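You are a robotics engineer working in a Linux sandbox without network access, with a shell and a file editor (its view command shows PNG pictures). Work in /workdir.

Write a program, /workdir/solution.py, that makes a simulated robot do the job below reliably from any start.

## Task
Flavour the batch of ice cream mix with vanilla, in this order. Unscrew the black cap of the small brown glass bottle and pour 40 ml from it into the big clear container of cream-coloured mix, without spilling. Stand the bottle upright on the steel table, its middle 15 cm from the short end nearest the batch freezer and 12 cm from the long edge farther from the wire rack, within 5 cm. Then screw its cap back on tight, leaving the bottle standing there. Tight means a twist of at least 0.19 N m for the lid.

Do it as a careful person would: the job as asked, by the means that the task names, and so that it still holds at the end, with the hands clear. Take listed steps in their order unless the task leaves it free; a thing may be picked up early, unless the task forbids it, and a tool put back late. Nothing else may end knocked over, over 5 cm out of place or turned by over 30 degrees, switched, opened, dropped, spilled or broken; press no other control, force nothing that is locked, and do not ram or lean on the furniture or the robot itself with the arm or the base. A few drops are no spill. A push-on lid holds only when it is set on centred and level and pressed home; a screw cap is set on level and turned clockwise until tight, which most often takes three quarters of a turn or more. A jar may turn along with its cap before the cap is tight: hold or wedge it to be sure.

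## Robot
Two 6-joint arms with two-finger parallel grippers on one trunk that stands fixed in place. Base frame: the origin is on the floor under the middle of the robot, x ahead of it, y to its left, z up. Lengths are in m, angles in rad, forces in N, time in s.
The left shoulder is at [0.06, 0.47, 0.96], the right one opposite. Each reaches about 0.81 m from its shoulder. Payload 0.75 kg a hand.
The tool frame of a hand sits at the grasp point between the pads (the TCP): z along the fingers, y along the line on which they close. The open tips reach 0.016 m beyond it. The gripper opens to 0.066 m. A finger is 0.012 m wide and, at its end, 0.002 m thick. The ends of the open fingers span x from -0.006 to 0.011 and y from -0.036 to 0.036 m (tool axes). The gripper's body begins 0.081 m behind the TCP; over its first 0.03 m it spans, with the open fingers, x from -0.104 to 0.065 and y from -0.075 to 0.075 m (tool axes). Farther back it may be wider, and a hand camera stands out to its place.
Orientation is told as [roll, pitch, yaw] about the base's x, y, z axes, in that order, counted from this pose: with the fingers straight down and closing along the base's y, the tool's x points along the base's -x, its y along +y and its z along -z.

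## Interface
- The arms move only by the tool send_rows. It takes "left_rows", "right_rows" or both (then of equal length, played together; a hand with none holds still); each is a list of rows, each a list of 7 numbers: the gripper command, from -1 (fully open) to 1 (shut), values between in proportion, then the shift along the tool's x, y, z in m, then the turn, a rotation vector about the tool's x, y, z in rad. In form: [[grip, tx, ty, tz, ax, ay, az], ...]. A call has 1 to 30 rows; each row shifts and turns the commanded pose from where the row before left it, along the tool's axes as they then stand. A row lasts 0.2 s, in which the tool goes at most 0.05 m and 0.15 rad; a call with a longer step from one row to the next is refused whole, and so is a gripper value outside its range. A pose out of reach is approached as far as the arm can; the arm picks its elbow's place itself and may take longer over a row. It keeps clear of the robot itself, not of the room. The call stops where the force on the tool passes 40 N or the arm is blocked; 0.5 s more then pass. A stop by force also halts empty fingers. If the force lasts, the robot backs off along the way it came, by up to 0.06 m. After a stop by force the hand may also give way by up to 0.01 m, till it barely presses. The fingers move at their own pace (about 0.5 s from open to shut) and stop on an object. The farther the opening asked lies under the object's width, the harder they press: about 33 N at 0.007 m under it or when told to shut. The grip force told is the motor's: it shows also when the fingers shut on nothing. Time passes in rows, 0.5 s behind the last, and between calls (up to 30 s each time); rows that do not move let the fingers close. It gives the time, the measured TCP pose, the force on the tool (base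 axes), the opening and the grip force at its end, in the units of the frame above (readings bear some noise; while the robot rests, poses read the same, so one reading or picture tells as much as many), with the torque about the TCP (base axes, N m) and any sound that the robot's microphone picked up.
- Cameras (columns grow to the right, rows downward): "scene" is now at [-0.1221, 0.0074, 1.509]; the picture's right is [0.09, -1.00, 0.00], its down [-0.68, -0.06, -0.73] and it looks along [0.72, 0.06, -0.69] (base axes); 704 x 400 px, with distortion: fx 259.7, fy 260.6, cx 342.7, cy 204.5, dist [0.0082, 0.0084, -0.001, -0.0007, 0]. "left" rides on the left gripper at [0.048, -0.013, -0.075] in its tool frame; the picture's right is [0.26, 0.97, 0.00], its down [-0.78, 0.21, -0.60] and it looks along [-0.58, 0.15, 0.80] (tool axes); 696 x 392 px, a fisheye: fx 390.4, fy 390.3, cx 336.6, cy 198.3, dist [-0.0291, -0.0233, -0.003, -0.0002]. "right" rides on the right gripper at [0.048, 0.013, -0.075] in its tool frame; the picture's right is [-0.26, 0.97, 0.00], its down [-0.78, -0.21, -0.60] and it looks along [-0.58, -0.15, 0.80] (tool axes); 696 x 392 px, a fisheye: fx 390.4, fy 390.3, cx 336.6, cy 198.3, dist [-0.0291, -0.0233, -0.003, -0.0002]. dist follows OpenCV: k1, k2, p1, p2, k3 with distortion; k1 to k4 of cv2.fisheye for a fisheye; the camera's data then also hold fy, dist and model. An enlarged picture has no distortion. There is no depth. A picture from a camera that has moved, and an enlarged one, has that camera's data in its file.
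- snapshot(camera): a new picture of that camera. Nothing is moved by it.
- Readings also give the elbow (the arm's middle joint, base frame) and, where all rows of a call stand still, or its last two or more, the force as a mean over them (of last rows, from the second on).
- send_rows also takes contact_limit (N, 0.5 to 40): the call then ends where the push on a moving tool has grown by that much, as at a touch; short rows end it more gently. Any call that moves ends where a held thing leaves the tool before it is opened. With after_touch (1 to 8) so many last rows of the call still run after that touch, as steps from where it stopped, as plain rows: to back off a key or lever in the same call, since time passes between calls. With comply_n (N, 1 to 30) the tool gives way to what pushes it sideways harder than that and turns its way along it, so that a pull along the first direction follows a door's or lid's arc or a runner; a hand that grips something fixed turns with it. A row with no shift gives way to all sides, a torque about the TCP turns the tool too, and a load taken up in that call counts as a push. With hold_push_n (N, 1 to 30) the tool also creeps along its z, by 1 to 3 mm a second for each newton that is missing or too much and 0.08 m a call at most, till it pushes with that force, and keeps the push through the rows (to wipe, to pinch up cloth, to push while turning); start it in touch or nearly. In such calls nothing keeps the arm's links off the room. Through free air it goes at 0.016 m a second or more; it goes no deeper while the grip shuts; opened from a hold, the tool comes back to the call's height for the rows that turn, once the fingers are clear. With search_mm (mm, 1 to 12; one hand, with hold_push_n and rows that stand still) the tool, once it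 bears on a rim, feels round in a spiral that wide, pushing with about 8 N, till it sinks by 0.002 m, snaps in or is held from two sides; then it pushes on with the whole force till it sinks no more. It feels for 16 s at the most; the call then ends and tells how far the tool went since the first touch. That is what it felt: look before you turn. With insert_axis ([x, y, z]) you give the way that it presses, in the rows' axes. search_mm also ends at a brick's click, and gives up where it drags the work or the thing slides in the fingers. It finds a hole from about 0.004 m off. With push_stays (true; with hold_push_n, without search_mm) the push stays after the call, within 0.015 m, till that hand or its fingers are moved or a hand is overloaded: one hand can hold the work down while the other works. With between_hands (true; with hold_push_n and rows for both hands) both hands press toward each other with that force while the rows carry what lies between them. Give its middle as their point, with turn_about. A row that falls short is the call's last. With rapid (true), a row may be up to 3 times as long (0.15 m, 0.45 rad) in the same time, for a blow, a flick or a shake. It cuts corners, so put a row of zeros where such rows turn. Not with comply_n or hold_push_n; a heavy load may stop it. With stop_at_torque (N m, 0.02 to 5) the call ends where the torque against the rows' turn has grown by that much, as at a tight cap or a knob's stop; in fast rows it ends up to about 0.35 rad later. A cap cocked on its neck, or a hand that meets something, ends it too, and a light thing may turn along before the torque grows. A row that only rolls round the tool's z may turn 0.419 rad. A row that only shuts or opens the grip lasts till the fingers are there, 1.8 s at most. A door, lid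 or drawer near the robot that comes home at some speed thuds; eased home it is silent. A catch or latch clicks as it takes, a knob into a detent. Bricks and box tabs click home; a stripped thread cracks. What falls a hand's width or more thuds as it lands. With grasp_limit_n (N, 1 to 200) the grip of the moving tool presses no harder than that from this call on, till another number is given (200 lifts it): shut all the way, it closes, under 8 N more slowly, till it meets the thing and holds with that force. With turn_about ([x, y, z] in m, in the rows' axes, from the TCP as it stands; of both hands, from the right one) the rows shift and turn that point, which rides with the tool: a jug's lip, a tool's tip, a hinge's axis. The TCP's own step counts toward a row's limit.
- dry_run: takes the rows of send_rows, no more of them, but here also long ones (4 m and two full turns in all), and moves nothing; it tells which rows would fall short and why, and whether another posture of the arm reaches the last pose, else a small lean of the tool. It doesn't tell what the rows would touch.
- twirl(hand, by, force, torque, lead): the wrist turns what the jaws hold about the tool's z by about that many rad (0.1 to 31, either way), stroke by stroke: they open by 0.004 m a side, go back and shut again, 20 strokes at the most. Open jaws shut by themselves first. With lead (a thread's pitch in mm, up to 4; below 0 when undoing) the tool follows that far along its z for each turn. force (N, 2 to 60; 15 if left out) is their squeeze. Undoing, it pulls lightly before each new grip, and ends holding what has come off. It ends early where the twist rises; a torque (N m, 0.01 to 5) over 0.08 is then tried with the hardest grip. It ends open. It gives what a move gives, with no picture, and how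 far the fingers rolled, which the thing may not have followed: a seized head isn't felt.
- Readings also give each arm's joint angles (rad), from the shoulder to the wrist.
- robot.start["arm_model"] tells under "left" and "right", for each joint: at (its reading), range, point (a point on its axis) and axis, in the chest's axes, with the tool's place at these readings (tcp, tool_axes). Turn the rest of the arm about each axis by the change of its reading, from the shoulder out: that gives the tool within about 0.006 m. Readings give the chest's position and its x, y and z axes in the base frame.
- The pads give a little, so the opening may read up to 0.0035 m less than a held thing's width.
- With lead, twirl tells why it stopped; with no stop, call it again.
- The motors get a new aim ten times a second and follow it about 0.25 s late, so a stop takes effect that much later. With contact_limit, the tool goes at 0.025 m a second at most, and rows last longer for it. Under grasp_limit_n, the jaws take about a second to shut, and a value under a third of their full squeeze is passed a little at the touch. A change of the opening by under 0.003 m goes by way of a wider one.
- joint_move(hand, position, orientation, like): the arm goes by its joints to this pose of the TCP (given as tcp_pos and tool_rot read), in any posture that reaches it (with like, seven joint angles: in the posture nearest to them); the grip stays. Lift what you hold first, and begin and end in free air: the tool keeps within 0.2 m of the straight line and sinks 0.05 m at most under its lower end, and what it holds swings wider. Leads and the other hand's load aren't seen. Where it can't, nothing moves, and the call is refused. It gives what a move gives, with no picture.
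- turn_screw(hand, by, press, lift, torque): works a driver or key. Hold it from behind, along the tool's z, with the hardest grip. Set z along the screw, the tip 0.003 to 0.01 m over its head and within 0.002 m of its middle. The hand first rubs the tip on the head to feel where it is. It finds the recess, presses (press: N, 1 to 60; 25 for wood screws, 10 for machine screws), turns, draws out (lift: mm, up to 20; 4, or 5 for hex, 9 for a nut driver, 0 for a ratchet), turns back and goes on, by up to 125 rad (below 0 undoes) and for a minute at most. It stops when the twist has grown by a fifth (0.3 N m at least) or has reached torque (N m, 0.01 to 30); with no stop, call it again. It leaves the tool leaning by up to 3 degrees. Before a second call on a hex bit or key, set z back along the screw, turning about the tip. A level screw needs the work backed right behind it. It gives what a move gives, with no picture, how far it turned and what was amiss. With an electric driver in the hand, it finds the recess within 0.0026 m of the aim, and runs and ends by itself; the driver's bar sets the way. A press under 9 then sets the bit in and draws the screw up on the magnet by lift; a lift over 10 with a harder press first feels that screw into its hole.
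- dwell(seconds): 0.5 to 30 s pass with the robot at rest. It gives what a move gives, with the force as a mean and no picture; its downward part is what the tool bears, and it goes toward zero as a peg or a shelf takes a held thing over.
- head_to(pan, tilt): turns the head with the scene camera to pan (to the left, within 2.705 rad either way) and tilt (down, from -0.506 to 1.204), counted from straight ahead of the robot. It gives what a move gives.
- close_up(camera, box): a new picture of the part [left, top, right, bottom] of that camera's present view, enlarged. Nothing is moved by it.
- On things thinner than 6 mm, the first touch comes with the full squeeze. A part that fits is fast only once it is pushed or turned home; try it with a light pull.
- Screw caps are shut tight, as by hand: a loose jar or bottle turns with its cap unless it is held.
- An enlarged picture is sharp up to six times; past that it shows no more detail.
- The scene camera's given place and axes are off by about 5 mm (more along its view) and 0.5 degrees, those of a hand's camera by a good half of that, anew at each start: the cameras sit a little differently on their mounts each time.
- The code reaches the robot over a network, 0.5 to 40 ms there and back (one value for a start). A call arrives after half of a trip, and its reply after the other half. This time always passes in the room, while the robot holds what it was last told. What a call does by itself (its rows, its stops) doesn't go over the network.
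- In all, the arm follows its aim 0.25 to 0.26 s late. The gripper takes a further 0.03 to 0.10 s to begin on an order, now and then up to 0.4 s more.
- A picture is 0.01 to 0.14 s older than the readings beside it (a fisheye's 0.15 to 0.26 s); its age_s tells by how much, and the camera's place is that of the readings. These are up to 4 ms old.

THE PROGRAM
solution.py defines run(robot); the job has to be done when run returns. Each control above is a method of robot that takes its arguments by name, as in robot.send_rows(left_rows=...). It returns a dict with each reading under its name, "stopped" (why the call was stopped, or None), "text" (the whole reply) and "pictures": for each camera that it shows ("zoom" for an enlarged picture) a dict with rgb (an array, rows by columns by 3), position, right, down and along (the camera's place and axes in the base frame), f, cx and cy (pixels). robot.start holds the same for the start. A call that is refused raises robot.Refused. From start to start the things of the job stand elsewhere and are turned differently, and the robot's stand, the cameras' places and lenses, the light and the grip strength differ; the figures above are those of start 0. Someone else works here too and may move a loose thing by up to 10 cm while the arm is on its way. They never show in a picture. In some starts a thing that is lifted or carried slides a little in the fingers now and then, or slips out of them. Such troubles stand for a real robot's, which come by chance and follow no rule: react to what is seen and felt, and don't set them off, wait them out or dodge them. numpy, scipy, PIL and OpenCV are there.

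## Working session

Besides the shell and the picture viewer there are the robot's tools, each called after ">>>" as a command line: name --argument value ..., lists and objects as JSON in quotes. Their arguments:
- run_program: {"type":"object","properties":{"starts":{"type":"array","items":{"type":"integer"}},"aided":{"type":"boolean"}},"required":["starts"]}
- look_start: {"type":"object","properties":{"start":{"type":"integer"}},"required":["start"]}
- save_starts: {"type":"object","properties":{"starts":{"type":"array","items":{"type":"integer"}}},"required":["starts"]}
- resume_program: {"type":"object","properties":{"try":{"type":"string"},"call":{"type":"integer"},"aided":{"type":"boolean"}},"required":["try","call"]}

Start 0 reads:
t: 0.0
left_tcp_pos: [0.3016, 0.471, 1.161]
left_tool_rot: [0.002, -0.004, 0.005]
left_contact_force: [0.5, 0.9, -0.7]
left_wrist_torque: [-0.02, -0.06, 0.02]
left_grip_width: 0.0659
left_gripper_force: 0.0
left_joint angles: [-0.002, -0.335, 0.0, 1.574, -0.002, 1.901, 0.002]
left_elbow: [0.0171, 0.4699, 1.2628]
right_tcp_pos: [0.3009, -0.4698, 1.1589]
right_tool_rot: [0.0, 0.004, -0.003]
right_contact_force: [0.7, -0.5, 0.3]
right_wrist_torque: [0.01, 0.07, 0.04]
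right_grip_width: 0.0659
right_gripper_force: 0.0
right_joint angles: [0.0, -0.337, 0.0, 1.583, 0.0, 1.899, 0.002]
right_elbow: [0.017, -0.47, 1.2627]
chest position: [0.0, 0.0003, 0.96]
chest axes: [[1.0, 0.0, 0.0], [0.0, 1.0, 0.0], [0.0, 0.0, 1.0]]
head pan, tilt: [0.087, 0.756]
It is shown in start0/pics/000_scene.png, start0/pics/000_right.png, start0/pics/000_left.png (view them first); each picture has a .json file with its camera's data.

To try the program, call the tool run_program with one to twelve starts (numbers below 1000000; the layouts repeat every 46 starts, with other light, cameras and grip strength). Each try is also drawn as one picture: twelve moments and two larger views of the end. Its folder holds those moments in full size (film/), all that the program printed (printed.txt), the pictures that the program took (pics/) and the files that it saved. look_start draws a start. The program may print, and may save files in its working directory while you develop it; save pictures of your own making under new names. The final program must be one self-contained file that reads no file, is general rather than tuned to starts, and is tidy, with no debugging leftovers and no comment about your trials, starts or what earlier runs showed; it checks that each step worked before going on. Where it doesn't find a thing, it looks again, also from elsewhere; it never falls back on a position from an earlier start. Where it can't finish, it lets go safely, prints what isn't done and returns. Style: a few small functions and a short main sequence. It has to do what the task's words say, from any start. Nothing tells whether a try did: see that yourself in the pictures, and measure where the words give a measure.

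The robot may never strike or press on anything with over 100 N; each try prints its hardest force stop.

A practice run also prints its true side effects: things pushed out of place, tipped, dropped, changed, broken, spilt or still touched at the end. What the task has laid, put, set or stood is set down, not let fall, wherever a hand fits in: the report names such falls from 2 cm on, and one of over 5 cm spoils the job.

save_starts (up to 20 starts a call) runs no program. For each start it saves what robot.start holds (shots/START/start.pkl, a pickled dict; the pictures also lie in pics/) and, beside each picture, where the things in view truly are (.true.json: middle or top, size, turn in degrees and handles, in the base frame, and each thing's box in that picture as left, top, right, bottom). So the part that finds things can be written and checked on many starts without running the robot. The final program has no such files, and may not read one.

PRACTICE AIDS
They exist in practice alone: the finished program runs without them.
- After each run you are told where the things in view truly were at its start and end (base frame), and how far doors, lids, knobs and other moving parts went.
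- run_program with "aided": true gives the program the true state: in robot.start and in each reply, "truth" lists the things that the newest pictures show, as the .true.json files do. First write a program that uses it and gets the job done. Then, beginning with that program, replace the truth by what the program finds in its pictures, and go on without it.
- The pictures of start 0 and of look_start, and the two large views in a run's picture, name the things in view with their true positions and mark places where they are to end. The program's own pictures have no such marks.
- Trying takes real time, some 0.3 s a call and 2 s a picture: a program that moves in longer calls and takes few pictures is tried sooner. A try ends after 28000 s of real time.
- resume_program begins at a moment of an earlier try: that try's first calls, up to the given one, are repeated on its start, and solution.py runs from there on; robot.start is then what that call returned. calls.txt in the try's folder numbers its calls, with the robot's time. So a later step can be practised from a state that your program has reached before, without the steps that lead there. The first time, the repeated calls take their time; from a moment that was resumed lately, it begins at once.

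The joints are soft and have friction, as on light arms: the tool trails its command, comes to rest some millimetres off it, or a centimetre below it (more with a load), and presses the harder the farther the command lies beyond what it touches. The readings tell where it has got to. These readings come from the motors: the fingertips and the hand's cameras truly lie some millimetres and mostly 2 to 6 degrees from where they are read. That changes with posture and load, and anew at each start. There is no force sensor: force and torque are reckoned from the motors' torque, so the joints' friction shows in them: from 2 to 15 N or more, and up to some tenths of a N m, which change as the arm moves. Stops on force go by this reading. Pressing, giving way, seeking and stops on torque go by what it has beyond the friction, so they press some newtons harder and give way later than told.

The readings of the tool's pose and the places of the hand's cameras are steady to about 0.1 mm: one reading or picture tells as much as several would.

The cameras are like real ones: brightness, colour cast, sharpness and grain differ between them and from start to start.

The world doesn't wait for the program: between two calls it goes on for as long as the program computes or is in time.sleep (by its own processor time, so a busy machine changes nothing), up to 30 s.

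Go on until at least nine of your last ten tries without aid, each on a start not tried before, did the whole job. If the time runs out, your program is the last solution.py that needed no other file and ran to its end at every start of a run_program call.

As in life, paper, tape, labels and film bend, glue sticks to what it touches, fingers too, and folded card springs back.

```bash
cd /workdir; ls -laR . | head -50; nproc; free -g; python3 -c "import cv2, scipy, numpy; print(cv2.__version__, scipy.__version__, numpy.__version__)"; for f in start0/pics/*.json; do echo $f; cat $f; echo; done
```

```text
.:
total 16
drwxr-xr-x  4 agent agent 4096 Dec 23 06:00 .
drwxr-xr-x 22 root  root  4096 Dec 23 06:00 ..
drwxr-xr-x  2 agent agent 4096 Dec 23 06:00 pics
drwxr-xr-x  3 agent agent 4096 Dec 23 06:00 start0

./pics:
total 8
drwxr-xr-x 2 agent agent 4096 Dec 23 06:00 .
drwxr-xr-x 4 agent agent 4096 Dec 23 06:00 ..

./start0:
total 12
drwxr-xr-x 3 agent agent 4096 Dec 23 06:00 .
drwxr-xr-x 4 agent agent 4096 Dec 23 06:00 ..
drwxr-xr-x 2 agent agent 4096 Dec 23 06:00 pics

./start0/pics:
total 1068
drwxr-xr-x 2 agent agent   4096 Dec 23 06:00 .
drwxr-xr-x 3 agent agent   4096 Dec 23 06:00 ..
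-rw-r--r-- 1 agent agent    272 Jan  1  1970 000_left.json
-rw-r--r-- 1 agent agent 330915 Jan  1  1970 000_left.png
-rw-r--r-- 1 agent agent    278 Jan  1  1970 000_right.json
-rw-r--r-- 1 agent agent 330813 Jan  1  1970 000_right.png
-rw-r--r-- 1 agent agent    275 Jan  1  1970 000_scene.json
-rw-r--r-- 1 agent agent 406711 Jan  1  1970 000_scene.png
2
               total        used        free      shared  buff/cache   available
Mem:               3           0           3           0           0           3
Swap:              0           0           0
4.12.0 1.16.1 2.3.5
start0/pics/000_left.json
{"position": [0.2528, 0.4586, 1.2349], "right": [-0.261, 0.9654, 0.0011], "down": [0.7725, 0.2082, 0.5999], "along": [0.5789, 0.1574, -0.8], "f": 390.4, "cx": 336.6, "cy": 198.3, "fy": 390.3, "dist": [-0.0291, -0.0233, -0.003, -0.0002], "model": "fisheye", "age_s": 0.183}
start0/pics/000_right.json
{"position": [0.2524, -0.4578, 1.2341], "right": [0.2595, 0.9657, 0.0003], "down": [0.7763, -0.2087, 0.5948], "along": [0.5745, -0.1542, -0.8039], "f": 390.4, "cx": 336.6, "cy": 198.3, "fy": 390.3, "dist": [-0.0291, -0.0233, -0.003, -0.0002], "model": "fisheye", "age_s": 0.182}
start0/pics/000_scene.json
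{"position": [-0.1221, 0.0074, 1.509], "right": [0.087, -0.9962, 0.0], "down": [-0.6838, -0.0597, -0.7272], "along": [0.7245, 0.0632, -0.6864], "f": 259.7, "cx": 342.7, "cy": 204.5, "fy": 260.6, "dist": [0.0082, 0.0084, -0.001, -0.0007, 0], "model": "radial", "age_s": 0.038}
```

View /workdir/start0/pics/000_scene.png

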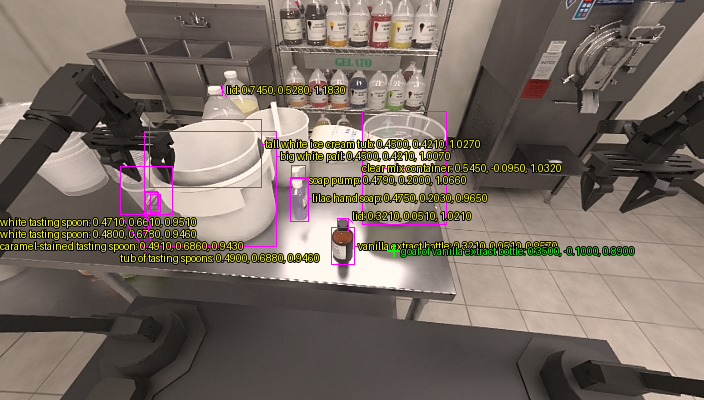

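View /workdir/start0/pics/000_right.png

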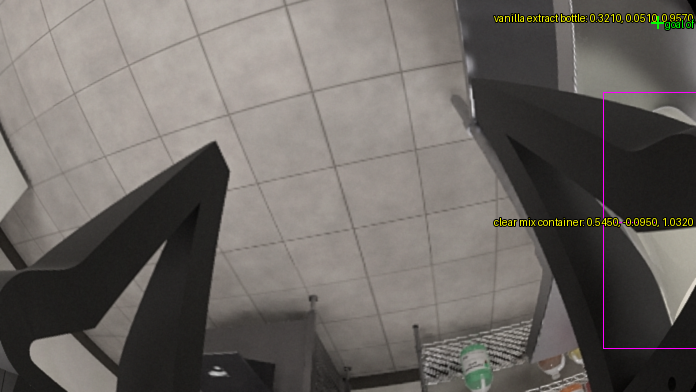

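View /workdir/start0/pics/000_left.png

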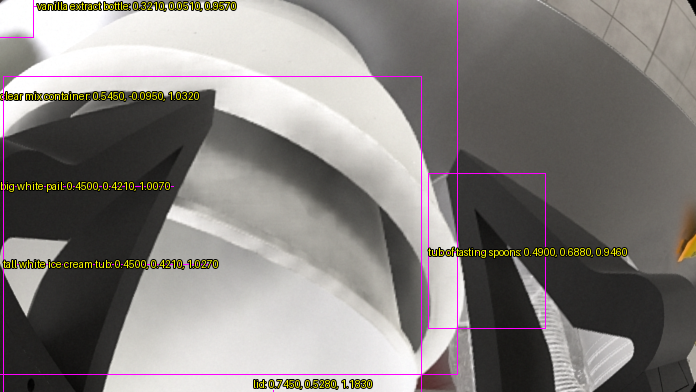

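>>> save_starts --starts '[0,1,2,3,4,5,6,7,8,9,10,11,12,13,14,15,16,17,18,19]'

```text
shots/0: start.pkl, pics/000_scene.true.json, pics/000_right.true.json, pics/000_left.true.json
shots/1: start.pkl, pics/000_scene.true.json, pics/000_right.true.json, pics/000_left.true.json
shots/2: start.pkl, pics/000_scene.true.json, pics/000_right.true.json, pics/000_left.true.json
shots/3: start.pkl, pics/000_scene.true.json, pics/000_right.true.json, pics/000_left.true.json
shots/4: start.pkl, pics/000_scene.true.json, pics/000_right.true.json, pics/000_left.true.json
shots/5: start.pkl, pics/000_scene.true.json, pics/000_right.true.json, pics/000_left.true.json
shots/6: start.pkl, pics/000_scene.true.json, pics/000_right.true.json, pics/000_left.true.json
shots/7: start.pkl, pics/000_scene.true.json, pics/000_right.true.json, pics/000_left.true.json
shots/8: start.pkl, pics/000_scene.true.json, pics/000_right.true.json, pics/000_left.true.json
shots/9: start.pkl, pics/000_scene.true.json, pics/000_right.true.json, pics/000_left.true.json
shots/10: start.pkl, pics/000_scene.true.json, pics/000_right.true.json, pics/000_left.true.json
shots/11: start.pkl, pics/000_scene.true.json, pics/000_right.true.json, pics/000_left.true.json
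shots/12: start.pkl, pics/000_scene.true.json, pics/000_right.true.json, pics/000_left.true.json
shots/13: start.pkl, pics/000_scene.true.json, pics/000_right.true.json, pics/000_left.true.json
shots/14: start.pkl, pics/000_scene.true.json, pics/000_right.true.json, pics/000_left.true.json
shots/15: start.pkl, pics/000_scene.true.json, pics/000_right.true.json, pics/000_left.true.json
shots/16: start.pkl, pics/000_scene.true.json, pics/000_right.true.json, pics/000_left.true.json
shots/17: start.pkl, pics/000_scene.true.json, pics/000_right.true.json, pics/000_left.true.json
shots/18: start.pkl, pics/000_scene.true.json, pics/000_right.true.json, pics/000_left.true.json
shots/19: start.pkl, pics/000_scene.true.json, pics/000_right.true.json, pics/000_left.true.json
```

>>> look_start --start 1

```text
t: 0.0
left_tcp_pos: [0.3004, 0.4699, 1.1581]
left_tool_rot: [0.002, 0.007, 0.002]
left_contact_force: [-0.1, 0.2, 0.4]
left_wrist_torque: [-0.02, -0.02, 0.0]
left_grip_width: 0.0659
left_gripper_force: 0.0
left_joint angles: [0.002, -0.337, 0.0, 1.585, -0.002, 1.901, 0.002]
left_elbow: [0.0171, 0.4702, 1.263]
right_tcp_pos: [0.3006, -0.4698, 1.1582]
right_tool_rot: [0.0, 0.007, -0.002]
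right_contact_force: [0.6, 0.2, -0.8]
right_wrist_torque: [-0.03, 0.04, -0.01]
right_grip_width: 0.0659
right_gripper_force: 0.0
right_joint angles: [0.002, -0.335, 0.0, 1.585, 0.0, 1.901, 0.002]
right_elbow: [0.017, -0.47, 1.263]
chest position: [-0.0001, 0.0002, 0.96]
chest axes: [[1.0, 0.0, 0.0], [0.0, 1.0, 0.0], [0.0, 0.0, 1.0]]
head pan, tilt: [-0.407, 0.73]
pictures: runs/002_start1/pics/000_scene.png, runs/002_start1/pics/000_right.png, runs/002_start1/pics/000_left.png
```

```bash
cd /workdir; ls shots/0 shots/0/pics; cat shots/0/pics/000_scene.true.json; echo; python3 -c "
import pickle
d=pickle.load(open('shots/0/start.pkl','rb'))
for k,v in d.items():
    if k=='pictures':
        for c,p in v.items(): print(c,{a:(b if a!='rgb' else b.shape) for a,b in p.items()})
    else: print(k,':',v)
"
```

```text
shots/0:
pics
start.pkl

shots/0/pics:
000_left.json
000_left.png
000_left.true.json
000_right.json
000_right.png
000_right.true.json
000_scene.json
000_scene.png
000_scene.true.json
{"time_s": 0.0, "things": [{"name": "vanilla extract bottle", "centre": [0.321, 0.051, 0.957], "size": [0.059, 0.059, 0.135], "yaw": -145.0, "tilt": 0, "foot_top_z": [0.89, 1.025], "box": [331, 227, 354, 264]}, {"name": "clear mix container", "centre": [0.545, -0.095, 1.032], "size": [0.218, 0.245, 0.284], "yaw": 95.0, "tilt": 0, "foot_top_z": [0.89, 1.174], "box": [362, 111, 446, 224]}, {"name": "big white pail", "centre": [0.45, 0.421, 1.007], "size": [0.31, 0.31, 0.235], "yaw": -20.0, "tilt": 0, "foot_top_z": [0.89, 1.125], "box": [144, 131, 276, 246]}, {"name": "tall white ice cream tub", "centre": [0.45, 0.421, 1.027], "size": [0.25, 0.246, 0.266], "yaw": -90.0, "tilt": 0, "foot_top_z": [0.894, 1.16], "box": [149, 119, 261, 187]}, {"name": "white tasting spoon", "centre": [0.471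, 0.661, 0.951], "size": [0.166, 0.022, 0.004], "yaw": -50.0, "tilt": 48, "foot_top_z": [0.889, 1.014], "box": [150, 194, 160, 212]}, {"name": "soap pump", "centre": [0.479, 0.2, 1.066], "handles": [[0.475, 0.203, 1.072]], "moves": "slides", "axis": [0.0, 0.0, -1.0], "now": -0.0, "shut_open": [0.0, 0.013], "box": [291, 165, 305, 178]}, {"name": "white tasting spoon", "centre": [0.48, 0.678, 0.946], "size": [0.166, 0.022, 0.004], "yaw": -58.0, "tilt": 41, "foot_top_z": [0.889, 1.002], "box": [145, 192, 158, 209]}, {"name": "caramel-stained tasting spoon", "centre": [0.491, 0.686, 0.943], "size": [0.166, 0.022, 0.004], "yaw": -66.0, "tilt": 38, "foot_top_z": [0.89, 0.996], "box": [144, 191, 157, 205]}, {"name": "tub of tasting spoons", "centre": [0.49, 0.688, 0.946], "size": [0.146, 0.146, 0.112], "yaw": -90.0, "tilt": 0, "foot_top_z": [0.89, 1.002], "box": [120, 166, 172, 214]}, {"name": "lilac hand soap", "centre": [0.475, 0.203, 0.965], "size": [0.066, 0.044, 0.151], "yaw": 2.0, "tilt": 0, "foot_top_z": [0.89, 1.041], "box": [290, 177, 308, 221]}, {"name": "lid", "centre": [0.321, 0.051, 1.021], "size": [0.029, 0.029, 0.015], "yaw": -145.0, "tilt": 0, "foot_top_z": [1.013, 1.028], "box": [337, 218, 348, 231]}, {"name": "lid", "centre": [0.745, 0.528, 1.183], "size": [0.043, 0.043, 0.014], "yaw": -80.0, "tilt": 0, "foot_top_z": [1.176, 1.19], "box": [207, 85, 222, 95]}]}
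stopped : None
text : t: 0.0
left_tcp_pos: [0.3016, 0.471, 1.161]
left_tool_rot: [0.002, -0.004, 0.005]
left_contact_force: [0.5, 0.9, -0.7]
left_wrist_torque: [-0.02, -0.06, 0.02]
left_grip_width: 0.0659
left_gripper_force: 0.0
left_joint angles: [-0.002, -0.335, 0.0, 1.574, -0.002, 1.901, 0.002]
left_elbow: [0.0171, 0.4699, 1.2628]
right_tcp_pos: [0.3009, -0.4698, 1.1589]
right_tool_rot: [0.0, 0.004, -0.003]
right_contact_force: [0.7, -0.5, 0.3]
right_wrist_torque: [0.01, 0.07, 0.04]
right_grip_width: 0.0659
right_gripper_force: 0.0
right_joint angles: [0.0, -0.337, 0.0, 1.583, 0.0, 1.899, 0.002]
right_elbow: [0.017, -0.47, 1.2627]
chest position: [0.0, 0.0003, 0.96]
chest axes: [[1.0, 0.0, 0.0], [0.0, 1.0, 0.0], [0.0, 0.0, 1.0]]
head pan, tilt: [0.087, 0.756]
t : 0.0
left_tcp_pos : [0.3016, 0.471, 1.161]
left_tool_rot : [0.002, -0.004, 0.005]
left_contact_force : [0.5, 0.9, -0.7]
left_wrist_torque : [-0.02, -0.06, 0.02]
left_grip_width : 0.0659
left_gripper_force : 0.0
left_joint angles : [-0.002, -0.335, 0.0, 1.574, -0.002, 1.901, 0.002]
left_elbow : [0.0171, 0.4699, 1.2628]
right_tcp_pos : [0.3009, -0.4698, 1.1589]
right_tool_rot : [0.0, 0.004, -0.003]
right_contact_force : [0.7, -0.5, 0.3]
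right_wrist_torque : [0.01, 0.07, 0.04]
right_grip_width : 0.0659
right_gripper_force : 0.0
right_joint angles : [0.0, -0.337, 0.0, 1.583, 0.0, 1.899, 0.002]
right_elbow : [0.017, -0.47, 1.2627]
chest position : [0.0, 0.0003, 0.96]
chest axes : [[1.0, 0.0, 0.0], [0.0, 1.0, 0.0], [0.0, 0.0, 1.0]]
head pan, tilt : [0.087, 0.756]
scene {'position': array([-0.1221,  0.0074,  1.509 ]), 'right': array([ 0.087 , -0.9962,  0.    ]), 'down': array([-0.6838, -0.0597, -0.7272]), 'along': array([ 0.7245,  0.0632, -0.6864]), 'f': 259.7, 'cx': 342.7, 'cy': 204.5, 'fy': 260.6, 'dist': array([ 0.0082,  0.0084, -0.001 , -0.0007,  0.    ]), 'model': 'radial', 'age_s': 0.038, 'rgb': (400, 704, 3)}
right {'position': array([ 0.2524, -0.4578,  1.2341]), 'right': array([2.595e-01, 9.657e-01, 3.000e-04]), 'down': array([ 0.7763, -0.2087,  0.5948]), 'along': array([ 0.5745, -0.1542, -0.8039]), 'f': 390.4, 'cx': 336.6, 'cy': 198.3, 'fy': 390.3, 'dist': array([-0.0291, -0.0233, -0.003 , -0.0002]), 'model': 'fisheye', 'age_s': 0.182, 'rgb': (392, 696, 3)}
left {'position': array([0.2528, 0.4586, 1.2349]), 'right': array([-0.261 ,  0.9654,  0.0011]), 'down': array([0.7725, 0.2082, 0.5999]), 'along': array([ 0.5789,  0.1574, -0.8   ]), 'f': 390.4, 'cx': 336.6, 'cy': 198.3, 'fy': 390.3, 'dist': array([-0.0291, -0.0233, -0.003 , -0.0002]), 'model': 'fisheye', 'age_s': 0.183, 'rgb': (392, 696, 3)}
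arm_model : {'left': {'at': [-0.00227, -0.33563, 0.0, 1.57429, -0.00175, 1.90101, 0.00227], 'range': [[-3.05433, 3.05433], [-1.81514, 1.22173], [0.0, 0.0], [0.03491, 3.10669], [-3.05433, 3.05433], [-1.8326, 2.19911], [-3.05433, 3.05433]], 'point': [[0.06, 0.47, -0.0481], [0.06, 0.47, 0.0], [0.06, 0.47, 0.0], [0.0174, 0.4699, 0.3029], [0.2065, 0.4703, 0.3681], [0.301, 0.4705, 0.4007], [0.3012, 0.4707, 0.296]], 'axis': [[0.0, 0.0, -1.0], [-0.0022, 1.0, 0.0], [0.0, 0.0, 0.0], [-0.0022, 1.0, 0.0], [-0.9453, -0.0021, -0.3262], [-0.0028, 1.0, 0.0017], [-0.0021, -0.0017, 1.0]], 'slides': [False, False, False, False, False, False, False], 'tcp': [0.3015, 0.4709, 0.201], 'tool_axes': [[-1.0, -0.0058, -0.0029], [-0.0058, 1.0, 0.0017], [0.0029, 0.0017, -1.0]]}, 'right': {'at': [-0.00017, -0.33667, 0.0, 1.58249, 0.0007, 1.89962, 0.00227], 'range': [[-3.05433, 3.05433], [-1.81514, 1.22173], [0.0, 0.0], [0.03491, 3.10669], [-3.05433, 3.05433], [-1.8326, 2.19911], [-3.05433, 3.05433]], 'point': [[0.06, -0.47, -0.048], [0.06, -0.47, 0.0], [0.06, -0.47, 0.0], [0.0171, -0.47, 0.3028], [0.2066, -0.47, 0.3667], [0.3014, -0.4701, 0.3986], [0.301, -0.47, 0.2939]], 'axis': [[0.0, 0.0, 1.0], [0.0002, 1.0, 0.0], [0.0, 0.0, 0.0], [0.0002, 1.0, 0.0], [0.9477, -0.0002, 0.3192], [0.0, 1.0, 0.0006], [-0.004, 0.0006, -1.0]], 'slides': [False, False, False, False, False, False, False], 'tcp': [0.3007, -0.4699, 0.1989], 'tool_axes': [[-1.0, 0.003, 0.0032], [0.003, 1.0, 0.0006], [-0.0032, 0.0006, -1.0]]}}
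```

View /workdir/runs/002_start1/pics/000_scene.png

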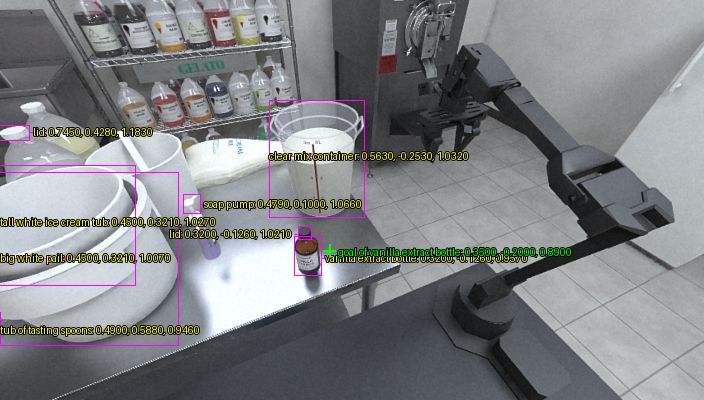

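>>> save_starts --starts '[20,21,22,23,24,25,26,27,28,29,30,31,32,33]'

```text
shots/20: start.pkl, pics/000_scene.true.json, pics/000_right.true.json, pics/000_left.true.json
shots/21: start.pkl, pics/000_scene.true.json, pics/000_right.true.json, pics/000_left.true.json
shots/22: start.pkl, pics/000_scene.true.json, pics/000_right.true.json, pics/000_left.true.json
shots/23: start.pkl, pics/000_scene.true.json, pics/000_right.true.json, pics/000_left.true.json
shots/24: start.pkl, pics/000_scene.true.json, pics/000_right.true.json, pics/000_left.true.json
shots/25: start.pkl, pics/000_scene.true.json, pics/000_right.true.json, pics/000_left.true.json
shots/26: start.pkl, pics/000_scene.true.json, pics/000_right.true.json, pics/000_left.true.json
shots/27: start.pkl, pics/000_scene.true.json, pics/000_right.true.json, pics/000_left.true.json
shots/28: start.pkl, pics/000_scene.true.json, pics/000_right.true.json, pics/000_left.true.json
shots/29: start.pkl, pics/000_scene.true.json, pics/000_right.true.json, pics/000_left.true.json
shots/30: start.pkl, pics/000_scene.true.json, pics/000_right.true.json, pics/000_left.true.json
shots/31: start.pkl, pics/000_scene.true.json, pics/000_right.true.json, pics/000_left.true.json
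shots/32: start.pkl, pics/000_scene.true.json, pics/000_right.true.json, pics/000_left.true.json
shots/33: start.pkl, pics/000_scene.true.json, pics/000_right.true.json, pics/000_left.true.json
```

```bash
cd /workdir; cat > tab.py <<'E'
import json,pickle,numpy as np
for s in range(34):
    d=pickle.load(open(f'shots/{s}/start.pkl','rb'))
    T={}
    for c in ['left','right','scene']:
        for t in json.load(open(f'shots/{s}/pics/000_{c}.true.json'))['things']:
            T.setdefault(t['name'],t)
    g=lambda n:(T[n]['centre'],T[n].get('yaw')) if n in T else None
    print(s,'bot',g('vanilla extract bottle'),T['vanilla extract bottle']['size'],'mix',g('clear mix container'),T['clear mix container']['size'],'soap',g('lilac hand soap'),'pail',g('big white pail'),d['head pan, tilt'], d['pictures']['scene']['f'])
    if s==0: names=set(T)
    names|=set(T)
print(names)
E
python3 tab.py
python3 -c "
from PIL import Image
for k in range(3):
    W=Image.new('RGB',(704*3,400*4))
    for i in range(12):
        s=k*12+i
        if s<34: W.paste(Image.open(f'shots/{s}/pics/000_scene.png'),((i%3)*704,(i//3)*400))
    W.save(f'pics/m{k}.png')
"
```

```text
0 bot ([0.321, 0.051, 0.957], -145.0) [0.059, 0.059, 0.135] mix ([0.545, -0.095, 1.032], 95.0) [0.218, 0.245, 0.284] soap ([0.475, 0.203, 0.965], 2.0) pail ([0.45, 0.421, 1.007], -20.0) [0.087, 0.756] 259.7
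1 bot ([0.32, -0.126, 0.957], -124.0) [0.059, 0.059, 0.135] mix ([0.563, -0.253, 1.032], -171.0) [0.218, 0.245, 0.284] soap None pail ([0.45, 0.321, 1.007], -20.0) [-0.407, 0.73] 284.6
2 bot ([0.341, 0.038, 0.957], -92.0) [0.059, 0.059, 0.135] mix ([0.568, -0.102, 1.032], 88.0) [0.218, 0.245, 0.284] soap None pail ([0.5, 0.321, 1.007], -20.0) [0.14, 0.637] 252.1
3 bot ([0.292, -0.087, 0.957], -60.0) [0.059, 0.059, 0.135] mix ([0.577, -0.121, 1.032], 2.0) [0.218, 0.245, 0.284] soap None pail ([0.45, 0.321, 1.007], -20.0) [0.028, 0.674] 248.1
4 bot ([0.3, 0.229, 0.957], -139.0) [0.059, 0.059, 0.135] mix ([0.572, 0.122, 1.032], 146.0) [0.218, 0.245, 0.284] soap ([0.475, 0.353, 0.965], 2.0) pail ([0.45, 0.571, 1.007], -20.0) [0.195, 0.675] 304.6
5 bot ([0.491, 0.037, 0.957], -3.0) [0.059, 0.059, 0.135] mix ([0.633, -0.23, 1.032], 127.0) [0.218, 0.245, 0.284] soap None pail None [0.037, 0.66] 245.5
6 bot ([0.404, 0.088, 0.957], 174.0) [0.059, 0.059, 0.135] mix ([0.569, 0.136, 1.032], 0.0) [0.218, 0.245, 0.284] soap ([0.475, 0.353, 0.965], 2.0) pail ([0.45, 0.571, 1.007], -20.0) [0.0, 0.648] 287.5
7 bot ([0.292, 0.114, 0.957], 11.0) [0.059, 0.059, 0.135] mix ([0.583, 0.162, 1.032], -109.0) [0.218, 0.245, 0.284] soap ([0.475, 0.353, 0.965], 2.0) pail ([0.45, 0.571, 1.007], -20.0) [-0.059, 0.623] 305.1
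8 bot ([0.362, -0.08, 0.957], 112.0) [0.059, 0.059, 0.135] mix ([0.583, -0.132, 1.032], -35.0) [0.218, 0.245, 0.284] soap None pail ([0.45, 0.321, 1.007], -20.0) [-0.016, 0.592] 274.9
9 bot ([0.376, 0.058, 0.957], 1.0) [0.059, 0.059, 0.135] mix ([0.593, 0.157, 1.032], 103.0) [0.218, 0.245, 0.284] soap ([0.475, 0.353, 0.965], 2.0) pail ([0.45, 0.571, 1.007], -20.0) [0.353, 0.698] 289.7
10 bot ([0.272, 0.191, 0.957], -57.0) [0.059, 0.059, 0.135] mix ([0.577, 0.143, 1.032], -114.0) [0.218, 0.245, 0.284] soap ([0.475, 0.353, 0.965], 2.0) pail ([0.45, 0.571, 1.007], -20.0) [0.483, 0.648] 254.4
11 bot ([0.28, -0.031, 0.957], -74.0) [0.059, 0.059, 0.135] mix ([0.564, -0.188, 1.032], 153.0) [0.218, 0.245, 0.284] soap None pail ([0.45, 0.271, 1.007], -20.0) [-0.421, 0.721] 255.2
12 bot ([0.298, 0.185, 0.957], -5.0) [0.059, 0.059, 0.135] mix ([0.58, 0.168, 1.032], -73.0) [0.218, 0.245, 0.284] soap ([0.475, 0.353, 0.965], 2.0) pail ([0.45, 0.571, 1.007], -20.0) [0.017, 0.667] 337.2
13 bot ([0.567, 0.132, 0.957], 35.0) [0.059, 0.059, 0.135] mix ([0.629, -0.188, 1.032], 20.0) [0.218, 0.245, 0.284] soap None pail None [-0.295, 0.628] 336.6
14 bot ([0.274, 0.233, 0.957], -84.0) [0.059, 0.059, 0.135] mix ([0.557, 0.175, 1.032], 105.0) [0.218, 0.245, 0.284] soap ([0.475, 0.353, 0.965], 2.0) pail ([0.45, 0.571, 1.007], -20.0) [0.417, 0.75] 265.5
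15 bot ([0.332, -0.116, 0.957], -67.0) [0.059, 0.059, 0.135] mix ([0.582, -0.209, 1.032], 176.0) [0.218, 0.245, 0.284] soap None pail ([0.45, 0.321, 1.007], -20.0) [-0.038, 0.744] 244.1
16 bot ([0.316, -0.06, 0.957], 66.0) [0.059, 0.059, 0.135] mix ([0.582, -0.219, 1.032], 92.0) [0.218, 0.245, 0.284] soap ([0.525, 0.153, 0.965], 2.0) pail ([0.5, 0.371, 1.007], -20.0) [-0.157, 0.731] 262.7
17 bot ([0.38, 0.068, 0.957], -79.0) [0.059, 0.059, 0.135] mix ([0.577, -0.174, 1.032], 16.0) [0.218, 0.245, 0.284] soap ([0.475, 0.153, 0.965], 2.0) pail ([0.456, 0.373, 1.007], -23.0) [0.091, 0.742] 279.3
18 bot ([0.485, 0.028, 0.957], 144.0) [0.059, 0.059, 0.135] mix ([0.632, -0.211, 1.032], 134.0) [0.218, 0.245, 0.284] soap None pail None [-0.421, 0.742] 243.1
19 bot ([0.328, -0.174, 0.957], -153.0) [0.059, 0.059, 0.135] mix ([0.57, -0.126, 1.032], -16.0) [0.218, 0.245, 0.284] soap None pail ([0.45, 0.321, 1.007], -20.0) [-0.084, 0.691] 247.9
20 bot ([0.285, -0.062, 0.957], 27.0) [0.059, 0.059, 0.135] mix ([0.595, -0.176, 1.032], -159.0) [0.218, 0.245, 0.284] soap None pail ([0.45, 0.271, 1.007], -20.0) [-0.232, 0.712] 283.2
21 bot ([0.317, 0.157, 0.957], 81.0) [0.059, 0.059, 0.135] mix ([0.625, 0.192, 1.032], 22.0) [0.218, 0.245, 0.284] soap ([0.525, 0.403, 0.965], 2.0) pail ([0.5, 0.621, 1.007], -20.0) [0.054, 0.723] 319.7
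22 bot ([0.458, 0.02, 0.957], 129.0) [0.059, 0.059, 0.135] mix ([0.6, -0.207, 1.032], 177.0) [0.218, 0.245, 0.284] soap None pail None [-0.056, 0.733] 280.3
23 bot ([0.274, 0.168, 0.957], 134.0) [0.059, 0.059, 0.135] mix ([0.595, 0.228, 1.032], -8.0) [0.218, 0.245, 0.284] soap ([0.475, 0.453, 0.965], 2.0) pail ([0.45, 0.671, 1.007], -20.0) [0.384, 0.766] 280.1
24 bot ([0.302, -0.052, 0.957], 58.0) [0.059, 0.059, 0.135] mix ([0.555, -0.156, 1.032], -178.0) [0.218, 0.245, 0.284] soap ([0.475, 0.153, 0.965], 2.0) pail ([0.45, 0.371, 1.007], -20.0) [-0.257, 0.733] 307.6
25 bot ([0.293, 0.202, 0.957], -20.0) [0.059, 0.059, 0.135] mix ([0.57, 0.165, 1.032], -7.0) [0.218, 0.245, 0.284] soap ([0.475, 0.353, 0.965], 2.0) pail ([0.45, 0.571, 1.007], -20.0) [0.276, 0.654] 279.2
26 bot ([0.379, -0.046, 0.957], 160.0) [0.059, 0.059, 0.135] mix ([0.58, -0.143, 1.032], 102.0) [0.218, 0.245, 0.284] soap None pail ([0.45, 0.271, 1.007], -20.0) [-0.147, 0.661] 284.1
27 bot ([0.324, -0.007, 0.957], -13.0) [0.059, 0.059, 0.135] mix ([0.608, -0.251, 1.032], 5.0) [0.218, 0.245, 0.284] soap None pail ([0.45, 0.321, 1.007], -20.0) [-0.138, 0.637] 279.0
28 bot ([0.357, 0.1, 0.957], -173.0) [0.059, 0.059, 0.135] mix ([0.569, 0.16, 1.032], -15.0) [0.218, 0.245, 0.284] soap ([0.475, 0.353, 0.965], 2.0) pail ([0.45, 0.571, 1.007], -20.0) [0.269, 0.682] 272.6
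29 bot ([0.309, 0.12, 0.957], 165.0) [0.059, 0.059, 0.135] mix ([0.573, -0.123, 1.032], -114.0) [0.218, 0.245, 0.284] soap ([0.475, 0.153, 0.965], 2.0) pail ([0.45, 0.371, 1.007], -20.0) [0.117, 0.606] 276.0
30 bot ([0.336, 0.001, 0.957], 73.0) [0.059, 0.059, 0.135] mix ([0.578, -0.163, 1.032], 177.0) [0.218, 0.245, 0.284] soap None pail ([0.45, 0.271, 1.007], -20.0) [-0.552, 0.709] 250.3
31 bot ([0.374, -0.185, 0.957], 5.0) [0.059, 0.059, 0.135] mix ([0.627, -0.294, 1.032], -14.0) [0.218, 0.245, 0.284] soap None pail None [-0.347, 0.59] 331.3
32 bot ([0.325, 0.228, 0.957], 142.0) [0.059, 0.059, 0.135] mix ([0.56, 0.144, 1.032], -18.0) [0.218, 0.245, 0.284] soap ([0.475, 0.353, 0.965], 2.0) pail ([0.45, 0.571, 1.007], -20.0) [0.443, 0.754] 275.0
33 bot ([0.496, 0.082, 0.957], 95.0) [0.059, 0.059, 0.135] mix ([0.619, -0.209, 1.032], -145.0) [0.218, 0.245, 0.284] soap None pail None [0.225, 0.649] 268.3
{'tall white ice cream tub', 'white spatula', 'lid', 'lilac hand soap', 'sealed sleeve of tub lids', 'big white pail', 'short white ice cream tub', 'soap pump', 'clear mix container', 'white tasting spoon', 'vanilla extract bottle', 'half-gallon tub lid', 'tub of tasting spoons', 'half-gallon tub', 'caramel-stained tasting spoon', 'prep table right end'}
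```

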